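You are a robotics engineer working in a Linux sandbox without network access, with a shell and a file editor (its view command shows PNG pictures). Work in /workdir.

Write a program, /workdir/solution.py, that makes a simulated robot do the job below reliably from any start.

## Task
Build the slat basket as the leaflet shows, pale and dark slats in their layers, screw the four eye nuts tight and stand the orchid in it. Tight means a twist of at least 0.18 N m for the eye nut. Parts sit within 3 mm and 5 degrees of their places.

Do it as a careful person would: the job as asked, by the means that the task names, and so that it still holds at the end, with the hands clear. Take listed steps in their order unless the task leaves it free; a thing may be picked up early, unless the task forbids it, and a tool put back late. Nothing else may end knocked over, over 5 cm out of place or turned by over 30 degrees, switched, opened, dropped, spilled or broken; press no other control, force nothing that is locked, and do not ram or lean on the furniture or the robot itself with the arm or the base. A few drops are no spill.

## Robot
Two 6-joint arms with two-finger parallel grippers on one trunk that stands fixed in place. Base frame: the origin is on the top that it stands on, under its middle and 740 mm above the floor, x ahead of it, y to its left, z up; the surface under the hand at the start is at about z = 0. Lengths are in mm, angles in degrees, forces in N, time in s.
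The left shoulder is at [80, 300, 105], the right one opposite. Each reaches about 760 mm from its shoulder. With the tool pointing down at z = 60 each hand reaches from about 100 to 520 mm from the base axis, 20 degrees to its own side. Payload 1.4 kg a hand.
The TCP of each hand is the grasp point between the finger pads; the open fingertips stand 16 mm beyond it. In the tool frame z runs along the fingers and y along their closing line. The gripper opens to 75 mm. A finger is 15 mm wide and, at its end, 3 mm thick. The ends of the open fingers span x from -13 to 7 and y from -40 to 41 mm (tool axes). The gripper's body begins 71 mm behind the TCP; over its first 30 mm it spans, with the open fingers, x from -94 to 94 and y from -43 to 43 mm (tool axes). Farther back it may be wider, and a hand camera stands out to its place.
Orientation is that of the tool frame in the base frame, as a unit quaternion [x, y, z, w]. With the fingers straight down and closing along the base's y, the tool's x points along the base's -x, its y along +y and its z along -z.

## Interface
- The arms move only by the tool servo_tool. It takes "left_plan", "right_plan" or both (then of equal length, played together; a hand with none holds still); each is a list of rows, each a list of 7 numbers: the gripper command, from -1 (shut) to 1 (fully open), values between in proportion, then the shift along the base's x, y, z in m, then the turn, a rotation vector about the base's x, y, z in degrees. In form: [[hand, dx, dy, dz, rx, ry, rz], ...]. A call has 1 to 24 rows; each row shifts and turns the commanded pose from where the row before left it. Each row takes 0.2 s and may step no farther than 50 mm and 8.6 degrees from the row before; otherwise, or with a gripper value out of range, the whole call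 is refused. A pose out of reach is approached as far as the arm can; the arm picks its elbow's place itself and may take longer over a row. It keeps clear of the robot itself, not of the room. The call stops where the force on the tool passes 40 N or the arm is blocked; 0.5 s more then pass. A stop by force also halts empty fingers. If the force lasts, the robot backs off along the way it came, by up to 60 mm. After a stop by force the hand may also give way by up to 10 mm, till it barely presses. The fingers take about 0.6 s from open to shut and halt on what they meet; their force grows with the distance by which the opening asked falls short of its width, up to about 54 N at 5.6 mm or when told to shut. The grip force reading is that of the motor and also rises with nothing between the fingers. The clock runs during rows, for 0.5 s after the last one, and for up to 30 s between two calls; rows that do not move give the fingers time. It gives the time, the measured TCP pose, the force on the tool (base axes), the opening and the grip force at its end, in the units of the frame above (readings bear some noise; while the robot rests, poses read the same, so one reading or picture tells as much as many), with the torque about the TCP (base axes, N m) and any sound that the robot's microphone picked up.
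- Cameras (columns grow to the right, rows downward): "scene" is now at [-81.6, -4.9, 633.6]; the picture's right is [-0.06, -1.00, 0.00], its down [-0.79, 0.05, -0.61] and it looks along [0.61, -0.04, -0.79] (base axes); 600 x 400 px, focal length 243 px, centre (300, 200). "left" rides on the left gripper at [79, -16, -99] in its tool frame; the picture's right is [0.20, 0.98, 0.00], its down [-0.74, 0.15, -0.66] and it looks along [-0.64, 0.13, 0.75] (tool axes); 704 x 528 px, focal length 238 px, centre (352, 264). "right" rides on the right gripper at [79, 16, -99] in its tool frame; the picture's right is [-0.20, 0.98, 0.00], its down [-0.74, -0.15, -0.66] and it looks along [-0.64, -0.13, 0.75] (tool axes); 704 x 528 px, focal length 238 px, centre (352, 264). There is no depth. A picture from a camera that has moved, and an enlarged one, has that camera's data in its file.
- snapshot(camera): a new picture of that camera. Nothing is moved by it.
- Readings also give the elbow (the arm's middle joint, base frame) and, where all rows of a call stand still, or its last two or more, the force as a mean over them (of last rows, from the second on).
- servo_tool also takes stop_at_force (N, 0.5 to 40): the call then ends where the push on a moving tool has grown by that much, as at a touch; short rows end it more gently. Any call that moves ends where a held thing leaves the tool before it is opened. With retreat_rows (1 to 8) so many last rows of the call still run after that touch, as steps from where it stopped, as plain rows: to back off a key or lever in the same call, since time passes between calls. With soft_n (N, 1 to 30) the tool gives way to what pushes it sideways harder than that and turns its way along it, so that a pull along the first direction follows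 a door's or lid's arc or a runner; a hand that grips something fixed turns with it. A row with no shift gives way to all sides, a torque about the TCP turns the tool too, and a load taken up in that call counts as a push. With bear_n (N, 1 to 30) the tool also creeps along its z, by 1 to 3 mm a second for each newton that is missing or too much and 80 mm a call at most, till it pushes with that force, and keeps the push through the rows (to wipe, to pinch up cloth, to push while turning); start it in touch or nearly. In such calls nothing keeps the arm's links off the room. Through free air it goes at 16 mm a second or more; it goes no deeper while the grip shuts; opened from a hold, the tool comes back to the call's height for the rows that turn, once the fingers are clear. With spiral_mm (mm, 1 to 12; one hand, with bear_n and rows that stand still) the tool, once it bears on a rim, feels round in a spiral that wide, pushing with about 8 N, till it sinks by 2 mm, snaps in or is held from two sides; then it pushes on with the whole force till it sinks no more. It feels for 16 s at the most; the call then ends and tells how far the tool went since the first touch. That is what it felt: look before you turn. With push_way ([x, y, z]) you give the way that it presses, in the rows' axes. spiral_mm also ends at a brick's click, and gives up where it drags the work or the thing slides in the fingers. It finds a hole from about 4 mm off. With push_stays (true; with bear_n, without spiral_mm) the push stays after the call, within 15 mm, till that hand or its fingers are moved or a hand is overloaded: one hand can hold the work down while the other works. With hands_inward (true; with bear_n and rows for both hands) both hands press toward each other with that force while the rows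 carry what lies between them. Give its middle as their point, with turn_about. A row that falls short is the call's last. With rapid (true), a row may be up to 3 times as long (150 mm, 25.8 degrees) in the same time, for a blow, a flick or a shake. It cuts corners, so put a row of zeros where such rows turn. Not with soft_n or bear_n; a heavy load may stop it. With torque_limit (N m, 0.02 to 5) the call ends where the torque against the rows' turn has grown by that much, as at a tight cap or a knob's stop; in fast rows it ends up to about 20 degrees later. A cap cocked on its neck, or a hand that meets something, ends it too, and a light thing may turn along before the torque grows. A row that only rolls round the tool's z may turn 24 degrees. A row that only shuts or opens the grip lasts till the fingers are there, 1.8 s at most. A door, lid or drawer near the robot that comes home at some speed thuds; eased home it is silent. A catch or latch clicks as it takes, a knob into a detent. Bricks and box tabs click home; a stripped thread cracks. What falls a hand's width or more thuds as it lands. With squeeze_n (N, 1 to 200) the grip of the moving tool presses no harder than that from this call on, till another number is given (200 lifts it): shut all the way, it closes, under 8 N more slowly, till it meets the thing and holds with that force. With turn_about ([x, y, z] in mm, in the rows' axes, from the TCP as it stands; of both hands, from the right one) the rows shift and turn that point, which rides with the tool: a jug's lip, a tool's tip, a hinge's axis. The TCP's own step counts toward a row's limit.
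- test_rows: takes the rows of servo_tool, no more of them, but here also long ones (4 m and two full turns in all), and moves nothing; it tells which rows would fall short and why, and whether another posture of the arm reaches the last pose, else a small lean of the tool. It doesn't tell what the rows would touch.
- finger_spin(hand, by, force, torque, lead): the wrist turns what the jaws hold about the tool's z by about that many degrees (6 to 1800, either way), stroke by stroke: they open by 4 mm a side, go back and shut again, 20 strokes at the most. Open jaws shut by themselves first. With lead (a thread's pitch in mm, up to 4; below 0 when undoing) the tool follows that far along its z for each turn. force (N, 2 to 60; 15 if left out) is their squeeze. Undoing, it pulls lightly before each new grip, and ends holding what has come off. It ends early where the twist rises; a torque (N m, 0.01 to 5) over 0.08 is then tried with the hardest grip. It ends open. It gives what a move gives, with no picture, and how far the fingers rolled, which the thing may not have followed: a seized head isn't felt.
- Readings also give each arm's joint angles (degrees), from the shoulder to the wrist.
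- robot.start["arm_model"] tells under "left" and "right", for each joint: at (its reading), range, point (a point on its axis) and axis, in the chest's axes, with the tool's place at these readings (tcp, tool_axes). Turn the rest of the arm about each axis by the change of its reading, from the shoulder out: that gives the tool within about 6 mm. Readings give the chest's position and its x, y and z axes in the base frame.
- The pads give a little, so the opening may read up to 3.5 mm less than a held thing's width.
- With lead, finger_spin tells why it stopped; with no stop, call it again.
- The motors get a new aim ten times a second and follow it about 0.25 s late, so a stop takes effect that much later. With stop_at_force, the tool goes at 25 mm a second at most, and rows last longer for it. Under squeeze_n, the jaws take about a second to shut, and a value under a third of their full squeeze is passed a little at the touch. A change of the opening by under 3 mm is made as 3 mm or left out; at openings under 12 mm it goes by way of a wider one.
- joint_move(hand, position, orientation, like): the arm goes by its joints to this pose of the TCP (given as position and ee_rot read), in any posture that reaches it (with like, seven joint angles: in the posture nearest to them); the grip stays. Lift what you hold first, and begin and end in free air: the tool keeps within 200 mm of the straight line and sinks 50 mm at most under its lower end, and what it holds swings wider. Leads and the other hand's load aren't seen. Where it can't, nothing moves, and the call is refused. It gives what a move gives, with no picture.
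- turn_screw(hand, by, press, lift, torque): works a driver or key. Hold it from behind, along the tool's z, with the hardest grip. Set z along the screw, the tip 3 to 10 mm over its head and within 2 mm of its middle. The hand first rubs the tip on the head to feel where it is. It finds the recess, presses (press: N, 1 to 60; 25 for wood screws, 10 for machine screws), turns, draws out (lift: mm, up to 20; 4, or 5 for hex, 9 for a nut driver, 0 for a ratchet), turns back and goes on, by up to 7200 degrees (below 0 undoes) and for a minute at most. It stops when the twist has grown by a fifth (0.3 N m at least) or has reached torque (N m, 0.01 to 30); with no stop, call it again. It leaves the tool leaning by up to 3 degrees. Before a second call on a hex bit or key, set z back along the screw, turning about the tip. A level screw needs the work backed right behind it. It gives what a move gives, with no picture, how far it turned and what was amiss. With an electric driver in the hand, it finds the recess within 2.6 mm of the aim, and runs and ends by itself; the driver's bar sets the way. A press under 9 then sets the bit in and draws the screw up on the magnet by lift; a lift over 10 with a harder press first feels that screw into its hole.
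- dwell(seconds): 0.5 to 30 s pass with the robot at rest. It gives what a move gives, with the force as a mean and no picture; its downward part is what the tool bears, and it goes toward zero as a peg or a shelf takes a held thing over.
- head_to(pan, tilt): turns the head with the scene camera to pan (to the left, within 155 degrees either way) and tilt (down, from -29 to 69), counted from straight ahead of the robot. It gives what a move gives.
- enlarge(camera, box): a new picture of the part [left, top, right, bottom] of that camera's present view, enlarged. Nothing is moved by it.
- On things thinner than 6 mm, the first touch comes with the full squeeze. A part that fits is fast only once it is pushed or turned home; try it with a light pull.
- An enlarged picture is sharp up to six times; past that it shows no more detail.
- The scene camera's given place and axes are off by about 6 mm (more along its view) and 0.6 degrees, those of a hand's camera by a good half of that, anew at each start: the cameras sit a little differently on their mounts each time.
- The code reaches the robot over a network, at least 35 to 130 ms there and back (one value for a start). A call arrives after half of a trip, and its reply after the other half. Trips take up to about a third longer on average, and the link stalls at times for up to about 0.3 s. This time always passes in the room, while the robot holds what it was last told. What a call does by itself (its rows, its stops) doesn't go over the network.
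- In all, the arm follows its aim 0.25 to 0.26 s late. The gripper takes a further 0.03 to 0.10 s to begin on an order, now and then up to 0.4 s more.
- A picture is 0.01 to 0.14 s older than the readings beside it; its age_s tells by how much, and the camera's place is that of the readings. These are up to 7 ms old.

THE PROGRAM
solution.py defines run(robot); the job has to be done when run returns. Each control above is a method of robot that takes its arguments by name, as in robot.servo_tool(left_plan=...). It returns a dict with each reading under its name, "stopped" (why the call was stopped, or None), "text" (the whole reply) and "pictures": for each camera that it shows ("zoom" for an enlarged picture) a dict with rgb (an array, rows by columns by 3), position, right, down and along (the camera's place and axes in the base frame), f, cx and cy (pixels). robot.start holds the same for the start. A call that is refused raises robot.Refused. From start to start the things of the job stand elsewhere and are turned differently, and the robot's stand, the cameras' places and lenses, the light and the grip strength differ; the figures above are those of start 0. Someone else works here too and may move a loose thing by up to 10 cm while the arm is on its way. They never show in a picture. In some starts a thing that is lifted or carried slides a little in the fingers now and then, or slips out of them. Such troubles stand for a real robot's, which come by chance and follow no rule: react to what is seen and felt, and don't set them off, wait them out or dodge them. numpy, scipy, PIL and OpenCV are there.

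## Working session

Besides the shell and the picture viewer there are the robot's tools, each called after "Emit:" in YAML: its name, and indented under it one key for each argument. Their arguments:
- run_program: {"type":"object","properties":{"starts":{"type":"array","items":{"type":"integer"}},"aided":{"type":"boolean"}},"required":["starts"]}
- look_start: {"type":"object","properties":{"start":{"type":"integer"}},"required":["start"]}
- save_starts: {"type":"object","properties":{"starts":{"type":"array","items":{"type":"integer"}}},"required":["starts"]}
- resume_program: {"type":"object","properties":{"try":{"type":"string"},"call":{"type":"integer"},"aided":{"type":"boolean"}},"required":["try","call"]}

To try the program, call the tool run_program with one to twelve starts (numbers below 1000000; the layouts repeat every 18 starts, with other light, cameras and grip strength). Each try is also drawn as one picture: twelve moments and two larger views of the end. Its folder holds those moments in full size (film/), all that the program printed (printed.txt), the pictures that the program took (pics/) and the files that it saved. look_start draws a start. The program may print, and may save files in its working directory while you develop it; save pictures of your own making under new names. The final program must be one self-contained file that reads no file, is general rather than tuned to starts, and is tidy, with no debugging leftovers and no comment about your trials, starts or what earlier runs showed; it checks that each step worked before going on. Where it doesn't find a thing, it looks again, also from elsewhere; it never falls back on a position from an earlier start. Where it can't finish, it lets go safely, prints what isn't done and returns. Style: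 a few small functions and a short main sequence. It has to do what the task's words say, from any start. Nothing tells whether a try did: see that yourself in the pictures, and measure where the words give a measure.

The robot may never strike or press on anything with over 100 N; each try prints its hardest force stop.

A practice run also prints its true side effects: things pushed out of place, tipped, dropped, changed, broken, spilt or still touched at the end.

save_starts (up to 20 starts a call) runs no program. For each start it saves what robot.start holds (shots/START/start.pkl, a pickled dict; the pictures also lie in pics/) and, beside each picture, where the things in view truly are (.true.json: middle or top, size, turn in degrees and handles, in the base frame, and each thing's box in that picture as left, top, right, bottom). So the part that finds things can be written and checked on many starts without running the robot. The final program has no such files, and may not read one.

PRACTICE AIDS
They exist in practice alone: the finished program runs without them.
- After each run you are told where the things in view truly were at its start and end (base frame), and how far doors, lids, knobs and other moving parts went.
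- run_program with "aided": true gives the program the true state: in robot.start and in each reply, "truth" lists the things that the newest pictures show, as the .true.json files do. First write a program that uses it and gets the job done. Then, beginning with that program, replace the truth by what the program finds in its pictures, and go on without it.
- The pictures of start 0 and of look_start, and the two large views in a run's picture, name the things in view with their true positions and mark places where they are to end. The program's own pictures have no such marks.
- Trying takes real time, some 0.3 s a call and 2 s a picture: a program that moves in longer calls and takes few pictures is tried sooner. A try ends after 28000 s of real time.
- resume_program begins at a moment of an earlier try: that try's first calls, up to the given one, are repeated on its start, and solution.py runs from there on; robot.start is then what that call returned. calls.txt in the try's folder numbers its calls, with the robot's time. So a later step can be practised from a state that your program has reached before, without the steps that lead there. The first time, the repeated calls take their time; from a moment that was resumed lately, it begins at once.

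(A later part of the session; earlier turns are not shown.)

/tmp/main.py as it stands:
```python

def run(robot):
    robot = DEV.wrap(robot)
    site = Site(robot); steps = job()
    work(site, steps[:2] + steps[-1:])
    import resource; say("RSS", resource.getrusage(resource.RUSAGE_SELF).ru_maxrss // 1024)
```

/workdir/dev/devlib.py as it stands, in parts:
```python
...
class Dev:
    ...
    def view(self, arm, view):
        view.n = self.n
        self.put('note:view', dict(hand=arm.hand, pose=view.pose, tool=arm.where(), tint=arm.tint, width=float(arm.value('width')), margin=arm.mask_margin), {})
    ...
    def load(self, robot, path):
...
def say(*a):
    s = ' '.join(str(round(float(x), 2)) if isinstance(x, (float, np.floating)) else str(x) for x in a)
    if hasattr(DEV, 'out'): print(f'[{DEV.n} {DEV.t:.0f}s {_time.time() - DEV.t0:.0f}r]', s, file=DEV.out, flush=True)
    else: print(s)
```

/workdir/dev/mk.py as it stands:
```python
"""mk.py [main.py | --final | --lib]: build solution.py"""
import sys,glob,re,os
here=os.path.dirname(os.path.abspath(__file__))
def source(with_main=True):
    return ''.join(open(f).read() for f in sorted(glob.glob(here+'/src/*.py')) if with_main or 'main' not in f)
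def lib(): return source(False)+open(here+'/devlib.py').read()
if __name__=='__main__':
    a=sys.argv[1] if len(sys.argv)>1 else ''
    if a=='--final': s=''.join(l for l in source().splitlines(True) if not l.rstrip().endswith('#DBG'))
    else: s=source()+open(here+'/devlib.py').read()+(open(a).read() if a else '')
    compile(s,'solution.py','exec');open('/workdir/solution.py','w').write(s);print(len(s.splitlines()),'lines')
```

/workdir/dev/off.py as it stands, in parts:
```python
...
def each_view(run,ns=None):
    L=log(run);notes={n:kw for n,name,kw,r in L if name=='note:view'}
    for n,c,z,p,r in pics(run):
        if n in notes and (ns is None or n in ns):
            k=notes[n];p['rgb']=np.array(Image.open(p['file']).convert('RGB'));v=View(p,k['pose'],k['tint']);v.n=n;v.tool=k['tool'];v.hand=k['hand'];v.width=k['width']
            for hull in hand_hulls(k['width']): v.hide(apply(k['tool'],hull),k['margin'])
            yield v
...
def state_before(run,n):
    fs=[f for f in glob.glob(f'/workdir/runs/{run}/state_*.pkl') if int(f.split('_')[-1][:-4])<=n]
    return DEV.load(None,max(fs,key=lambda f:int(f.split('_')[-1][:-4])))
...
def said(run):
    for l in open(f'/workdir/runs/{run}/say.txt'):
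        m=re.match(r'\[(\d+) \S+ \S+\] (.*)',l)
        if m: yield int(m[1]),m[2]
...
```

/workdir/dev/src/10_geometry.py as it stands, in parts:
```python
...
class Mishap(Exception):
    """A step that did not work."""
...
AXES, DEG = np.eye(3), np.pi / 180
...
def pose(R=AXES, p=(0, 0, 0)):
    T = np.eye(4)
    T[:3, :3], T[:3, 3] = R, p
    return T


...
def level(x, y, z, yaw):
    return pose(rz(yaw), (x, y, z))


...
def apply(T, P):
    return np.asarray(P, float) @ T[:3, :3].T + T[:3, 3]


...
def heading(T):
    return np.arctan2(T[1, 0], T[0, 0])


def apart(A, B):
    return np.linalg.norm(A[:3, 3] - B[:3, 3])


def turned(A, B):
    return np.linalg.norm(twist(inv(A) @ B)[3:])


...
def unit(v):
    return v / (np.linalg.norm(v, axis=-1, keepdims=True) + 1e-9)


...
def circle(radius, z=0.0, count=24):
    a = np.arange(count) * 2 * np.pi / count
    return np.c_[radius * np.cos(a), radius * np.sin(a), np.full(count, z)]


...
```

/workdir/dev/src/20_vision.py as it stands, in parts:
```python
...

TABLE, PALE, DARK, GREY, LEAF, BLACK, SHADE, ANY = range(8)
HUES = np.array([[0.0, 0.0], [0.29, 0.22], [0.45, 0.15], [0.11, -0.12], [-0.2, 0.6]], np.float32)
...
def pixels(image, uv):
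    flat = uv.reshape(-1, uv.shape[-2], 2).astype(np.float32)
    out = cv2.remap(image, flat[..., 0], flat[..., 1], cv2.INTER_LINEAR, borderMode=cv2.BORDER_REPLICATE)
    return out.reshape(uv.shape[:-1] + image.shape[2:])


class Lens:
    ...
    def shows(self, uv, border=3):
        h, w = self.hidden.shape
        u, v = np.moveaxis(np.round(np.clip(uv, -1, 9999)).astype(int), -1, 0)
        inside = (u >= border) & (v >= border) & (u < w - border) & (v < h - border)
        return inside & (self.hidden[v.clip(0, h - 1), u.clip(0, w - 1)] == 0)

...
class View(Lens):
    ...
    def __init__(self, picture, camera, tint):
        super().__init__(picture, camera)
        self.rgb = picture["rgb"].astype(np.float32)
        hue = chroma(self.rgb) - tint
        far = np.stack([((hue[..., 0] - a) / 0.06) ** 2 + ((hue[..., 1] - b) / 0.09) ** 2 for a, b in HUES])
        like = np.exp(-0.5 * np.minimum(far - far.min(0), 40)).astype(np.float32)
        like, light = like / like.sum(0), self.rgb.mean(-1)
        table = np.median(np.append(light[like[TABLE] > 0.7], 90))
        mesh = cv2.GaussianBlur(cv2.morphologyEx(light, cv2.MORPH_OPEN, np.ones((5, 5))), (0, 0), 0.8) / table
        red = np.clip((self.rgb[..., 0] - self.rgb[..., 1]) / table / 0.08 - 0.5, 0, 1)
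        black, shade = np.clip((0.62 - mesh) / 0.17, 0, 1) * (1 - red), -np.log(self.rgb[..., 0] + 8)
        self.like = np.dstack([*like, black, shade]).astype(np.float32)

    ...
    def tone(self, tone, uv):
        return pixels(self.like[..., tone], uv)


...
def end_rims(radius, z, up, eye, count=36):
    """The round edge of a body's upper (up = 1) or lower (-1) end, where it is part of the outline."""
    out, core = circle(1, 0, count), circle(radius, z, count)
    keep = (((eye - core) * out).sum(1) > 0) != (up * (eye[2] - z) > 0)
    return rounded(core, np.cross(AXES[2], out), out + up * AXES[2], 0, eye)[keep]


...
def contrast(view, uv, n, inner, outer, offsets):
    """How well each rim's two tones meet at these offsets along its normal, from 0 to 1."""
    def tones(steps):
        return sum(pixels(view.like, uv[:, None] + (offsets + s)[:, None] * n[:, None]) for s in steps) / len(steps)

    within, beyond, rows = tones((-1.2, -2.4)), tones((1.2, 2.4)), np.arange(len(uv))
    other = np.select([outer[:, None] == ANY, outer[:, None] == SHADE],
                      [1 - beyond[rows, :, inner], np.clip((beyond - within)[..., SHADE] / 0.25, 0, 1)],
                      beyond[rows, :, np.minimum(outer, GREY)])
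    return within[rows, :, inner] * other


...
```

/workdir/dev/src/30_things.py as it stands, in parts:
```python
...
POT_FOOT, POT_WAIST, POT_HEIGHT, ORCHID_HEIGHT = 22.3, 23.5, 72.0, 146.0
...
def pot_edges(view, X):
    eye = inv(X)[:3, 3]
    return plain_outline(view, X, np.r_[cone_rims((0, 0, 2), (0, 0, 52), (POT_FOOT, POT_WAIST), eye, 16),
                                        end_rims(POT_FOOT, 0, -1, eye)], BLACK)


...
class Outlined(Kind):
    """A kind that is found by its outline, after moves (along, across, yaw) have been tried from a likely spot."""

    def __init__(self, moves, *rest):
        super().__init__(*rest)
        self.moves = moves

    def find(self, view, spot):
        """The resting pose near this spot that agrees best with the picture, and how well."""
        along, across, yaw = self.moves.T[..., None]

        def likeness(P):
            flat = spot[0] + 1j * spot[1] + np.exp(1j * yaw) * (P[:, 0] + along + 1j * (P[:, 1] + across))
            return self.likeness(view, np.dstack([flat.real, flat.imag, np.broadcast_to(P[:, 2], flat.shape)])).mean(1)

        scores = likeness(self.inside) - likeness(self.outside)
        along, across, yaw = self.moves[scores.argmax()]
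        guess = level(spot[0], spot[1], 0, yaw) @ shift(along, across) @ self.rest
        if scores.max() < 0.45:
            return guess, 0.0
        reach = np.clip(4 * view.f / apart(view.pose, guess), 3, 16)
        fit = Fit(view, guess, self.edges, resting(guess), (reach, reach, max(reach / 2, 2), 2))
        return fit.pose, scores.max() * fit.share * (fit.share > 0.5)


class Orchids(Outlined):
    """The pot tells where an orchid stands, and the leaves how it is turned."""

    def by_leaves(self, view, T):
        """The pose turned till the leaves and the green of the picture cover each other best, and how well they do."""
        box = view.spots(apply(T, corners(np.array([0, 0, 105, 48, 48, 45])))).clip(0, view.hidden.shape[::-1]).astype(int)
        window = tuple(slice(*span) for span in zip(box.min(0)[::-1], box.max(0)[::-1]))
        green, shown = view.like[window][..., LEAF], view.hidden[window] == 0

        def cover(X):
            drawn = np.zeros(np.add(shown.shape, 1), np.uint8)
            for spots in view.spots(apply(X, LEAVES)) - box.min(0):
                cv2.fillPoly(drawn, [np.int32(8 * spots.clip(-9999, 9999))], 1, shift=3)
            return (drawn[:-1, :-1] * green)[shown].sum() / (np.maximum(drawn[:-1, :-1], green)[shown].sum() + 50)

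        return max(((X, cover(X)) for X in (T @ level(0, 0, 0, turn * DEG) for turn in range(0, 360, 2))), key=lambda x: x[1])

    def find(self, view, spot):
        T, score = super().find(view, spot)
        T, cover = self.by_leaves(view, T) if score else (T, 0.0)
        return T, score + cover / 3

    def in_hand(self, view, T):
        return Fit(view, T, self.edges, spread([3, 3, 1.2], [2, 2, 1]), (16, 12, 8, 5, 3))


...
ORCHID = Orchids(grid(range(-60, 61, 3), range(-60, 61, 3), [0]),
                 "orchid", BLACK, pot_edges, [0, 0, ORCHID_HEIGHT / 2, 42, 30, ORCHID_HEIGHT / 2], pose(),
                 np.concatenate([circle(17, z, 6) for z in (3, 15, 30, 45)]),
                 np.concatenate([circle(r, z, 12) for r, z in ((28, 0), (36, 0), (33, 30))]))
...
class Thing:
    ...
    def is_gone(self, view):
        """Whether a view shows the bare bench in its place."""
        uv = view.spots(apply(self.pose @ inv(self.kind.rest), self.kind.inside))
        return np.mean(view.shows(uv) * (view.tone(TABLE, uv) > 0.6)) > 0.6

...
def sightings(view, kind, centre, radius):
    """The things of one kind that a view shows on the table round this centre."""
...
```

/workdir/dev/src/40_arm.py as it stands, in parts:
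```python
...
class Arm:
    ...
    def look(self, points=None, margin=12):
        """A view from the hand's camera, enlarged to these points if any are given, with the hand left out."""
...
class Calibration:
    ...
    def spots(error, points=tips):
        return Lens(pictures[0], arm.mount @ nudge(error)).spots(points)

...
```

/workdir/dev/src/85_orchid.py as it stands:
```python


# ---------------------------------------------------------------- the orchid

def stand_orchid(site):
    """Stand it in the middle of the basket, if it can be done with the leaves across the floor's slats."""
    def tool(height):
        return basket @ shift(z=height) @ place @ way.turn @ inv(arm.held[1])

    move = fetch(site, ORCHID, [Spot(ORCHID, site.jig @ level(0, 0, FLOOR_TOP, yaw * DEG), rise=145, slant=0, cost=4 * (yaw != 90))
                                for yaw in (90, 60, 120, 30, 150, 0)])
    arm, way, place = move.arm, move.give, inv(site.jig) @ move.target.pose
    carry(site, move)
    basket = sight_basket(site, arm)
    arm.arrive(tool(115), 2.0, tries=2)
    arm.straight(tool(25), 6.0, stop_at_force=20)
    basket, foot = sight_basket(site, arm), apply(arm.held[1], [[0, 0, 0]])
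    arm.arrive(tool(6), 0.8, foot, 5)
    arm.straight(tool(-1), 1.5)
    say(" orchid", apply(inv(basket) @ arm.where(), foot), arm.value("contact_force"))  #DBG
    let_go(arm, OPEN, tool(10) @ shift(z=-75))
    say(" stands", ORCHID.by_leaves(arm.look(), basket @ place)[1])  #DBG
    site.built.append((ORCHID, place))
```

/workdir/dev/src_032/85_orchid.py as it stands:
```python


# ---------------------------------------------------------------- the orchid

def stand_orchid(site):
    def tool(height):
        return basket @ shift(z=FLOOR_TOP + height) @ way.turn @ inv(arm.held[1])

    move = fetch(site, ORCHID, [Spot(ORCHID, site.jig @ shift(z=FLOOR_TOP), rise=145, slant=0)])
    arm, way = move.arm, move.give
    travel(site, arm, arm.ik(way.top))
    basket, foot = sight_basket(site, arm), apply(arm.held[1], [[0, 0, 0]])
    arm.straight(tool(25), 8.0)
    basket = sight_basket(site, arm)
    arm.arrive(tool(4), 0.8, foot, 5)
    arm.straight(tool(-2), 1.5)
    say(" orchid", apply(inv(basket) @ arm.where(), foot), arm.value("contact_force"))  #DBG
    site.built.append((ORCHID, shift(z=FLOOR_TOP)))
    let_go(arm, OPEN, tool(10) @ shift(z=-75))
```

View /tmp/o8.png

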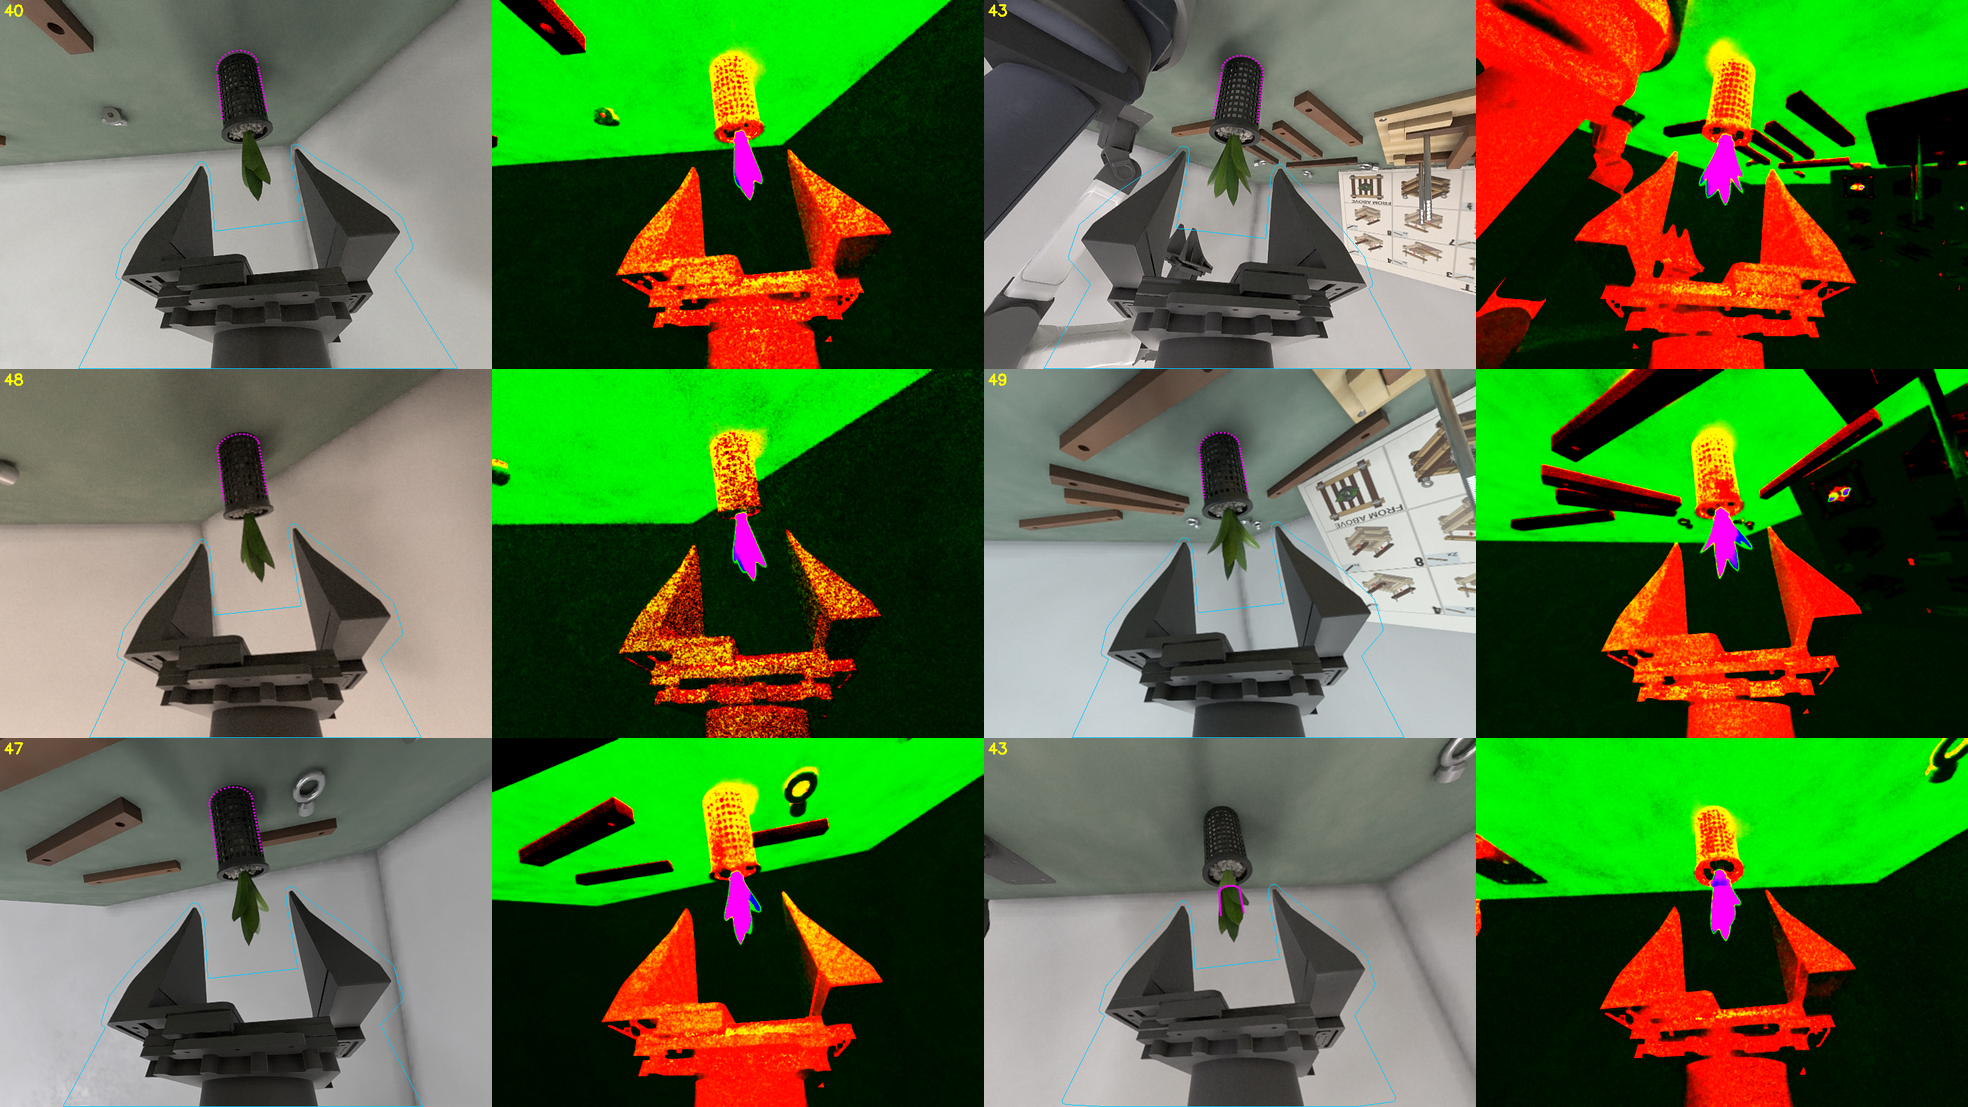

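```bash
cd /workdir; cat > /tmp/o9.py <<'E'
import sys; sys.path.insert(0,'/workdir/dev'); from off import *
# collect views that show the resting orchid, with its pose
out=[]
for run in [f'034_start{s}' for s in range(25,35)]+[f'035_start{s}' for s in (35,37,40,43,47,48,49)]+[f'032_start{s}' for s in range(19,25)]:
    s=int(run[-2:]);L=list(said(run));first=[n for n,l in L if l.startswith('DONE look')][0];site=state_before(run,first);o=[t for t in site.things if t.kind is ORCHID][0]
    end=min([n for n,l in L if l.startswith(' pick')][0]-5 if run[:3]!='032' else 200,300) if s!=26 else 141
    for v in each_view(run,range(60,end+1)):
        if v.shows(v.spots(apply(o.pose,circle(22,30,8)))).all() and apart(v.pose,o.pose)<2.4*v.pose[2,3]: out.append((run,v.n,o.pose))
    if s==43: out+=[(run,n,level(128,-9,0,0)) for n in (180,182)]
    if s==48: out+=[(run,175,level(218,-559,0,0))]
    if s==49: out+=[(run,n,level(386,-403,0,0)) for n in (162,164)]
pickle.dump(out,open('/tmp/pots.pkl','wb'));print(len(out))
for run in sorted({r for r,n,T in out}):
    P={n:T for r,n,T in out if r==run}
    for v in each_view(run,P):
        T=P[v.n];light=v.rgb.mean(-1);table=np.median(np.append(light[v.like[...,TABLE]>.7],90));mesh=cv2.GaussianBlur(cv2.morphologyEx(light,cv2.MORPH_OPEN,np.ones((5,5))),(0,0),.8)/table
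        a=pixels(mesh,v.spots(apply(T,ORCHID.inside)));near=circle(28,0,36);near=near[near[:,:2]@unit(v.pose[:2,3]-T[:2,3])>0];b=pixels(mesh,v.spots(apply(T,near)))
        print(run[-2:],v.n,round(apart(v.pose,T)),round(v.f),'pot',np.percentile(a,[50,90]).round(2),'shadow',np.percentile(b,[10,50]).round(2))
E
python3 /tmp/o9.py
```

```text
159
19 106 765 461 pot [0.13 0.15] shadow [0.69 0.82]
19 110 764 461 pot [0.2  0.23] shadow [0.77 0.84]
19 113 466 238 pot [0.02 0.05] shadow [0.79 0.84]
19 117 401 461 pot [0.05 0.33] shadow [0.75 0.8 ]
19 129 499 238 pot [0.01 0.03] shadow [0.76 0.8 ]
19 153 485 238 pot [0.02 0.03] shadow [0.75 0.84]
19 156 482 238 pot [0.02 0.03] shadow [0.76 0.84]
19 162 485 238 pot [0.01 0.02] shadow [0.76 0.85]
20 110 769 461 pot [0.02 0.04] shadow [0.3  0.62]
20 115 462 461 pot [0.17 0.31] shadow [0.69 0.77]
20 117 431 461 pot [0.2  0.33] shadow [0.77 0.9 ]
20 119 485 238 pot [0.27 0.33] shadow [0.79 0.86]
20 129 528 238 pot [0.21 0.25] shadow [0.7  0.76]
20 192 765 461 pot [0.01 0.04] shadow [0.54 0.67]
20 196 765 461 pot [0.02 0.04] shadow [0.48 0.65]
21 113 563 238 pot [0.11 0.15] shadow [0.73 0.79]
21 117 480 461 pot [0.09 0.16] shadow [0.79 0.85]
21 119 524 238 pot [0.15 0.17] shadow [0.78 0.8 ]
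21 121 466 461 pot [0.1  0.19] shadow [0.81 0.88]
21 149 518 238 pot [0.06 0.08] shadow [0.81 0.85]
21 151 512 238 pot [0.05 0.08] shadow [0.79 0.81]
21 158 516 238 pot [0.04 0.09] shadow [0.77 0.83]
22 117 484 461 pot [0.18 0.2 ] shadow [0.78 0.83]
22 121 492 461 pot [0.13 0.2 ] shadow [0.75 0.82]
22 129 604 238 pot [0.15 0.19] shadow [0.68 0.77]
22 170 508 238 pot [0.18 0.22] shadow [0.72 0.79]
22 172 503 238 pot [0.18 0.21] shadow [0.71 0.81]
22 178 507 238 pot [0.18 0.22] shadow [0.7 0.8]
23 60 598 347 pot [0.03 0.05] shadow [0.63 0.75]
23 110 730 461 pot [0.09 0.11] shadow [0.65 0.7 ]
23 115 423 461 pot [0.09 0.29] shadow [0.68 0.83]
23 117 394 461 pot [0.06 0.42] shadow [0.8  0.84]
23 119 437 238 pot [0.02 0.05] shadow [0.68 0.82]
23 129 482 238 pot [0.03 0.06] shadow [0.73 0.79]
23 151 442 238 pot [0.01 0.04] shadow [0.7 0.8]
23 153 437 238 pot [0.02 0.04] shadow [0.75 0.83]
23 160 442 238 pot [0.03 0.05] shadow [0.68 0.78]
23 172 539 238 pot [0.03 0.05] shadow [0.74 0.83]
23 181 540 238 pot [0.03 0.05] shadow [0.74 0.83]
24 115 498 461 pot [0.05 0.12] shadow [0.84 0.89]
24 117 463 461 pot [0.02 0.13] shadow [0.85 0.93]
24 119 525 238 pot [0.01 0.06] shadow [0.76 0.78]
24 121 481 461 pot [0.08 0.2 ] shadow [0.86 0.92]
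24 129 578 238 pot [0.01 0.04] shadow [0.73 0.77]
25 100 622 238 pot [0.33 0.4 ] shadow [0.57 0.63]
25 106 534 461 pot [0.2  0.26] shadow [0.6  0.66]
25 108 609 238 pot [0.4  0.54] shadow [0.69 0.71]
25 110 534 461 pot [0.26 0.31] shadow [0.68 0.72]
25 113 353 238 pot [0.29 0.36] shadow [0.6  0.76]
25 117 369 238 pot [0.25 0.31] shadow [0.63 0.78]
25 121 394 238 pot [0.18 0.28] shadow [0.59 0.77]
26 113 410 238 pot [0.08 0.12] shadow [0.63 0.79]
26 119 362 238 pot [0.16 0.27] shadow [0.62 0.71]
26 125 373 238 pot [0.1  0.14] shadow [0.61 0.87]
27 110 729 461 pot [0.11 0.14] shadow [0.75 0.77]
27 113 400 238 pot [0.16 0.3 ] shadow [0.71 0.81]
27 119 358 238 pot [0.32 0.4 ] shadow [0.64 0.76]
27 125 378 238 pot [0.18 0.28] shadow [0.52 0.8 ]
28 115 462 461 pot [0.08 0.23] shadow [0.88 0.93]
28 117 435 461 pot [0.11 0.59] shadow [0.87 0.96]
28 119 498 238 pot [0.04 0.61] shadow [0.65 0.85]
28 129 537 238 pot [0.03 0.28] shadow [0.77 0.81]
28 143 229 238 pot [0.07 0.46] shadow [0.55 0.68]
29 72 624 494 pot [0.12 0.16] shadow [0.68 0.78]
29 110 708 461 pot [0.12 0.14] shadow [0.75 0.83]
29 115 414 461 pot [0.07 0.36] shadow [0.62 0.85]
29 117 391 461 pot [0.15 0.59] shadow [0.69 0.87]
29 119 437 238 pot [0.08 0.09] shadow [0.69 0.85]
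29 129 473 238 pot [0.07 0.1 ] shadow [0.75 0.82]
29 143 233 238 pot [0.08 0.13] shadow [0.5  0.62]
30 102 775 461 pot [0.09 0.14] shadow [0.37 0.72]
30 106 760 461 pot [0.18 0.24] shadow [0.58 0.62]
30 110 786 461 pot [0.18 0.21] shadow [0.61 0.72]
30 113 581 238 pot [0.17 0.21] shadow [0.7  0.71]
30 115 512 461 pot [0.12 0.15] shadow [0.82 0.87]
30 117 508 461 pot [0.1  0.15] shadow [0.87 0.9 ]
30 119 588 238 pot [0.09 0.14] shadow [0.77 0.8 ]
30 133 641 238 pot [0.07 0.09] shadow [0.66 0.71]
30 143 221 238 pot [0.06 0.1 ] shadow [0.53 0.63]
31 115 495 461 pot [0.04 0.12] shadow [0.59 0.83]
31 117 476 461 pot [0.01 0.15] shadow [0.7  0.81]
31 119 546 238 pot [0.   0.01] shadow [0.65 0.75]
31 129 578 238 pot [0.01 0.06] shadow [0.58 0.74]
31 143 227 238 pot [0.   0.13] shadow [0.43 0.61]
32 60 557 378 pot [0.12 0.15] shadow [0.78 0.83]
32 106 700 461 pot [0.07 0.11] shadow [0.6  0.76]
32 113 490 238 pot [0.12 0.16] shadow [0.73 0.8 ]
32 115 437 461 pot [0.13 0.19] shadow [0.8  0.91]
32 117 432 461 pot [0.09 0.29] shadow [0.84 0.96]
32 119 500 238 pot [0.07 0.1 ] shadow [0.77 0.81]
32 129 513 238 pot [0.12 0.13] shadow [0.7  0.75]
32 133 548 238 pot [0.09 0.11] shadow [0.71 0.78]
32 143 226 238 pot [0.08 0.14] shadow [0.51 0.61]
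33 110 764 461 pot [0.26 0.3 ] shadow [0.76 0.86]
33 117 406 461 pot [0.15 0.3 ] shadow [0.82 0.86]
33 129 510 238 pot [0.14 0.18] shadow [0.77 0.82]
33 143 225 238 pot [0.17 0.25] shadow [0.58 0.74]
34 115 497 461 pot [0.14 0.2 ] shadow [0.68 0.79]
34 117 466 461 pot [0.15 0.18] shadow [0.75 0.84]
34 119 532 238 pot [0.23 0.31] shadow [0.74 0.78]
34 129 573 238 pot [0.18 0.21] shadow [0.7  0.72]
34 143 234 238 pot [0.13 0.18] shadow [0.59 0.65]
35 113 466 238 pot [0.17 0.22] shadow [0.72 0.83]
35 115 416 461 pot [0.11 0.35] shadow [0.73 0.76]
35 117 408 461 pot [0.1 0.4] shadow [0.85 0.95]
35 119 469 238 pot [0.06 0.09] shadow [0.74 0.81]
35 129 489 238 pot [0.14 0.2 ] shadow [0.69 0.79]
35 143 229 238 pot [0.08 0.13] shadow [0.53 0.6 ]
37 106 773 461 pot [0.05 0.06] shadow [0.04 0.65]
37 110 768 461 pot [0.05 0.07] shadow [0.04 0.71]
37 113 466 238 pot [0.04 0.08] shadow [0.04 0.74]
37 117 401 461 pot [0.08 0.41] shadow [0.09 0.64]
37 129 500 238 pot [0.02 0.04] shadow [0.02 0.63]
37 143 214 238 pot [0.03 0.14] shadow [0.03 0.38]
40 117 488 461 pot [0.11 0.15] shadow [0.11 0.72]
40 121 498 461 pot [0.08 0.19] shadow [0.1  0.71]
40 129 609 238 pot [0.07 0.09] shadow [0.04 0.59]
40 143 221 238 pot [0.05 0.13] shadow [0.02 0.45]
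40 177 513 461 pot [0.1  0.15] shadow [0.08 0.59]
40 179 485 461 pot [0.1  0.19] shadow [0.09 0.66]
40 191 595 238 pot [0.08 0.12] shadow [0.08 0.62]
40 204 226 238 pot [0.05 0.16] shadow [0.02 0.45]
43 100 617 238 pot [0.06 0.09] shadow [0.08 0.66]
43 106 531 461 pot [0.09 0.14] shadow [0.06 0.76]
43 108 605 238 pot [0.12 0.16] shadow [0.11 0.72]
43 110 534 461 pot [0.1  0.13] shadow [0.09 0.75]
43 113 352 238 pot [0.23 0.44] shadow [0.2  0.51]
43 117 365 238 pot [0.19 0.32] shadow [0.17 0.56]
43 121 394 238 pot [0.14 0.2 ] shadow [0.11 0.52]
43 131 236 238 pot [0.11 0.67] shadow [0.06 0.2 ]
43 133 236 238 pot [0.12 0.5 ] shadow [0.08 0.21]
43 135 242 238 pot [0.12 0.72] shadow [0.08 0.19]
43 141 228 238 pot [0.15 0.23] shadow [0.14 0.63]
43 147 249 238 pot [0.13 0.55] shadow [0.05 0.23]
43 180 218 238 pot [0.11 0.18] shadow [0.36 0.53]
43 182 210 238 pot [0.11 0.24] shadow [0.35 0.53]
47 110 714 461 pot [0.02 0.04] shadow [0.03 0.71]
47 115 413 461 pot [0.06 0.34] shadow [0.05 0.62]
47 117 390 461 pot [0.1  0.76] shadow [0.12 0.78]
47 119 435 238 pot [0.08 0.11] shadow [0.08 0.72]
47 129 473 238 pot [0.06 0.09] shadow [0.08 0.67]
47 144 211 238 pot [0.05 0.14] shadow [0.01 0.36]
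48 81 556 433 pot [0.18 0.22] shadow [0.51 0.78]
48 102 770 461 pot [0.07 0.11] shadow [0.05 0.77]
48 106 753 461 pot [0.08 0.11] shadow [0.32 0.68]
48 113 579 238 pot [0.31 0.45] shadow [0.41 0.78]
48 115 510 461 pot [0.17 0.19] shadow [0.51 0.88]
48 117 508 461 pot [0.15 0.19] shadow [0.54 0.91]
48 119 588 238 pot [0.18 0.27] shadow [0.59 0.82]
48 133 635 238 pot [0.17 0.24] shadow [0.44 0.78]
48 143 222 238 pot [0.08 0.15] shadow [0.21 0.62]
48 175 219 238 pot [0.16 0.22] shadow [0.58 0.65]
49 115 490 461 pot [0.14 0.18] shadow [0.56 0.83]
49 117 472 461 pot [0.13 0.2 ] shadow [0.71 0.84]
49 119 545 238 pot [0.17 0.24] shadow [0.68 0.76]
49 129 576 238 pot [0.2  0.25] shadow [0.61 0.74]
49 143 222 238 pot [0.08 0.15] shadow [0.48 0.64]
49 162 218 238 pot [0.07 0.14] shadow [0.48 0.55]
49 164 221 238 pot [0.08 0.13] shadow [0.53 0.67]
```

```bash
cd /workdir/dev; cat > /tmp/e.py <<'E'
import sys; sys.path.insert(0,'/workdir/dev'); from ed import *
f='src/20_vision.py'
sub(f,"""        black, shade = np.clip((0.62 - mesh) / 0.17, 0, 1) * (1 - red), -np.log(self.rgb[..., 0] + 8)
""","""        black, shade = np.clip((0.54 - mesh) / 0.2, 0, 1) * (1 - red) * (1 - like[LEAF]), -np.log(self.rgb[..., 0] + 8)
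""")
sub(f,"""    other = np.select([outer[:, None] == ANY, outer[:, None] == SHADE],
                      [1 - beyond[rows, :, inner], np.clip((beyond - within)[..., SHADE] / 0.25, 0, 1)],
                      beyond[rows, :, np.minimum(outer, GREY)])
""","""    darker = (beyond - within)[..., SHADE] / 0.25
    other = np.select([outer[:, None] == each for each in (ANY, SHADE, LIGHT)],
                      [1 - beyond[rows, :, inner], darker.clip(0, 1), (-darker).clip(0, 1)],
                      beyond[rows, :, np.minimum(outer, GREY)])
""")
sub(f,"TABLE, PALE, DARK, GREY, LEAF, BLACK, SHADE, ANY = range(8)","TABLE, PALE, DARK, GREY, LEAF, BLACK, SHADE, LIGHT, ANY = range(9)")
f='src/30_things.py'
sub(f,"end_rims(POT_FOOT, 0, -1, eye)], BLACK)","end_rims(POT_FOOT, 0, -1, eye)], BLACK, LIGHT)")
sub(f,"(view.tone(TABLE, uv) > 0.6)) > 0.6","(view.tone(TABLE, uv) - view.tone(BLACK, uv) > 0.6)) > 0.6")
E
python3 /tmp/e.py; cat > /tmp/o10.py <<'E'
import sys; sys.path.insert(0,'/workdir/dev'); from off import *
out=pickle.load(open('/tmp/pots.pkl','rb'))
for run in sorted({r for r,n,T in out}):
    P={n:T for r,n,T in out if r==run};line=[]
    for v in each_view(run,P):
        T=P[v.n];f=sightings(v,ORCHID,T[:2,3],170);g=[t for t in f if apart(t.pose,T)<25];far=apart(v.pose,T)
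        if g: t=max(g,key=lambda t:t.score);line.append(f"{v.n}{'*'*int(far<260)}:{t.score:.2f}({t.pose[0,3]-T[0,3]:.0f},{t.pose[1,3]-T[1,3]:.0f},{t.pose[2,3]:.1f}|{heading(t.pose)/DEG:.0f})")
        else: line.append(f"{v.n}{'*'*int(far<260)}:MISS@{far:.0f}")
        line+=[f'FALSE{t.score:.2f}' for t in f if t not in g]
    print(run[-2:],' '.join(line))
E
python3 /tmp/o10.py
```

```text
19 106:0.97(0,-1,0.0|-100) 110:0.91(1,-3,-0.0|-62) 113:0.96(2,-4,0.0|-99) 117:0.64(6,-6,0.4|-94) 129:0.96(4,-3,0.1|-99) 153:0.97(2,-1,0.2|-101) 156:0.98(2,-4,0.2|-98) 162:0.98(2,-4,-0.0|-102)
20 110:0.92(-5,6,0.3|-8) 115:0.95(-2,3,-0.1|-11) 117:0.98(1,3,-0.1|-8) 119:0.91(7,-1,0.0|-8) 129:0.97(1,-0,0.1|-11) 192:0.93(-4,3,0.2|-8) 196:0.92(-5,4,0.2|-9)
21 113:0.94(2,-2,-0.1|-27) 117:0.96(2,-2,-0.0|-25) 119:0.89(-0,-4,-0.2|-21) 121:0.97(-0,-3,-0.1|-22) 149:0.96(0,-3,0.3|-27) 151:0.97(-0,-3,0.2|-26) 158:0.97(1,-2,0.3|-26)
22 117:0.97(-2,-2,0.1|-77) 121:0.94(-2,-1,0.1|-77) 129:0.97(2,-2,-0.0|-78) 170:0.96(0,-2,-0.0|-80) 172:0.96(1,-3,-0.2|-81) 178:0.96(1,-3,-0.2|-79)
23 60:0.69(3,-0,-0.2|-65) 110:0.91(-2,2,-0.0|-11) 115:MISS@423 117:0.93(2,-2,-0.2|-12) 119:0.96(3,0,-0.0|-12) 129:0.98(1,-1,0.1|-13) 151:0.94(1,-1,-0.0|-14) 153:0.95(1,-3,-0.2|-14) 160:0.96(1,-0,-0.1|-15) 172:0.94(1,-2,-0.0|-15) 181:0.93(1,-1,-0.2|-14)
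24 115:0.98(3,-3,0.1|-44) 117:0.98(3,-4,-0.2|-45) 119:0.87(4,-4,0.1|-42) 121:0.96(4,-3,0.1|-47) 129:0.97(5,-3,0.1|-43) FALSE0.63
25 100:0.93(-2,3,-0.0|91) 106:0.99(-0,4,-0.0|88) 108:MISS@609 110:0.95(-0,2,-0.2|88) 113:0.86(1,0,-0.2|89) 117:0.88(1,-1,-0.1|95) 121:0.89(3,-2,-0.1|93)
26 113:0.90(-2,-2,-0.0|-142) 119:0.91(0,-2,-0.2|-147) 125:0.92(3,-5,-0.0|-148)
27 110:0.97(1,-2,0.1|107) 113:0.99(1,-5,-0.0|107) 119:0.95(1,-6,-0.1|111) 125:MISS@378
28 115:0.85(8,-12,0.4|23) 117:0.95(3,-8,-0.0|18) 119:0.97(4,-9,-0.2|18) 129:0.92(4,-8,-0.1|19) 143*:0.94(3,-8,-0.0|17)
29 72:MISS@624 110:0.93(-0,1,0.1|-80) 115:0.96(1,-0,0.0|-80) 117:0.85(0,-1,0.0|-82) 119:0.90(1,-1,0.1|-75) 129:0.90(1,-2,-0.0|-80) 143*:0.92(0,-2,0.2|-78)
30 102:0.86(-5,4,-0.2|-61) 106:0.96(-4,3,0.1|-50) 110:0.84(0,3,0.2|122) 113:0.85(-0,2,0.2|149) 115:0.96(1,-0,0.0|-62) 117:0.90(1,0,0.0|-61) 119:0.87(4,-1,-0.0|-63) 133:0.93(-1,2,0.1|-72) 143*:0.91(1,-0,-0.2|-62)
31 115:0.94(-0,-0,0.1|-6) 117:0.94(0,-0,-0.1|-6) 119:0.96(1,-0,-0.0|-7) 129:0.93(1,1,0.0|-10) 143*:0.88(1,-1,-0.5|-10)
32 60:0.89(4,-6,-0.0|115) 106:0.87(0,3,-0.0|-167) 113:0.94(2,-1,-0.0|-175) 115:0.96(3,1,-0.0|-169) 117:MISS@432 119:0.96(5,-0,-0.2|-169) 129:0.92(2,0,-0.0|179) 133:0.90(2,-1,-0.2|-175) 143*:0.93(2,-1,0.1|-171)
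33 110:0.86(1,-1,-0.2|-3) 117:0.97(-1,-4,-0.2|-5) 129:0.94(-1,-4,-0.1|-4) 143*:0.92(-2,-4,-0.3|-7)
34 115:0.95(-2,3,0.1|-173) 117:0.98(-1,2,-0.0|-175) 119:0.92(2,-1,0.0|-175) 129:0.90(0,-0,0.1|-174) 143*:0.93(-1,-0,0.1|-173)
35 113:0.91(-1,1,-0.0|-19) 115:0.95(-2,-1,-0.1|-15) 117:0.99(-0,-0,-0.2|-21) 119:0.97(2,-2,-0.2|-17) 129:0.96(-2,1,-0.0|-18) 143*:0.91(-1,-1,-0.1|-17)
37 106:0.97(-2,2,-0.0|-99) 110:0.89(-1,-0,0.1|-50) 113:0.95(-1,-0,0.1|-98) 117:0.84(-1,1,0.0|-98) 129:0.96(-0,0,0.1|-98) 143*:0.93(-0,-0,-0.7|-104)
40 117:0.95(0,-0,-0.0|-79) 121:0.92(-1,1,-0.2|-77) 129:0.97(0,3,-0.0|-77) 143*:0.94(0,1,-0.4|-81) 177:0.96(-0,3,0.1|-80) 179:0.93(0,2,-0.0|-76) 191:0.95(-0,2,0.1|-78) 204*:0.92(0,1,-0.4|-80)
43 100:0.98(0,-0,0.2|88) 106:0.98(3,-2,0.1|86) 108:0.66(5,-4,-0.1|80) 110:0.95(4,-2,0.0|87) 113:0.86(7,-3,-0.0|91) 117:0.90(7,-4,-0.1|92) 121:0.89(8,-4,0.0|95) 131*:0.89(5,-2,0.4|89) 133*:0.92(5,-2,0.6|89) 135*:0.87(6,-2,0.2|86) 141*:0.92(5,-2,0.3|85) 147*:0.93(5,-2,0.3|87) 180*:MISS@218 182*:0.75(1,-1,0.2|-82)
47 110:0.92(-1,-0,0.2|-81) 115:0.93(0,-0,-0.2|-81) 117:0.85(1,0,0.1|-80) 119:0.90(2,0,-0.0|-77) 129:0.90(0,1,-0.0|-78) 144*:0.91(1,2,0.4|-82)
48 81:0.50(4,-4,0.2|6) 102:0.90(3,3,-0.0|-63) 106:0.96(-0,0,0.1|-61) 113:0.64(6,-1,0.1|-31) 115:0.81(4,-3,0.1|-64) 117:0.85(4,-2,-0.0|-62) 119:MISS@588 133:MISS@635 143*:0.91(4,-2,-0.5|-65) 175*:0.90(0,-0,-0.6|-60)
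49 115:0.94(-1,1,0.0|-6) 117:0.95(0,-0,-0.1|-6) 119:0.96(0,-2,0.1|-7) 129:0.91(2,-1,0.0|-9) 143*:0.91(2,-1,-0.6|-8) 162*:0.98(-0,-0,-0.8|-19) 164*:0.98(-0,-0,-0.9|-18)
```

```bash
cd /workdir/dev; cat > /tmp/e.py <<'E'
import sys; sys.path.insert(0,'/workdir/dev'); from ed import *
f='src/30_things.py'
sub(f,'''likely spot."""

    def __init__(self, moves''','''likely spot."""

    slack = 4.0  # how far off the best of the moves may be

    def __init__(self, moves''')
sub(f,"np.clip(4 * view.f","np.clip(self.slack * view.f")
sub(f,'''how it is turned."""

''','''how it is turned."""

    slack = 10.0

''')
E
python3 /tmp/e.py; python3 /tmp/o10.py | grep -E "MISS|FALSE" | tr ' ' '\n' | grep -E "^[0-9]+$|MISS|FALSE|^180|^182" | tr '\n' ' '
```

```text
24 FALSE0.63 25 108:MISS@609 28 FALSE0.59 48 119:MISS@588 133:MISS@635 
```

```bash
cd /workdir/dev; cat > /tmp/e.py <<'E'
import sys; sys.path.insert(0,'/workdir/dev'); from ed import *
f='src/85_orchid.py'
sub(f,'''    say(" stands", ORCHID.by_leaves(arm.look(), basket @ place)[1])  #DBG
''','''    leaves_shown = ORCHID.by_leaves(arm.look(), basket @ place)[1]
    say(" stands", leaves_shown)  #DBG
    if leaves_shown < 0.25:
        raise Mishap("the orchid does not stand in the basket")
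''')
E
python3 /tmp/e.py; python3 mk.py; rm -rf src_036; cp -r src src_036; df -h /workdir | tail -1; du -sh /workdir/runs
```

```text
2084 lines
/dev/vda        252G  5.1G   77G   7% /
3.4G	/workdir/runs
```

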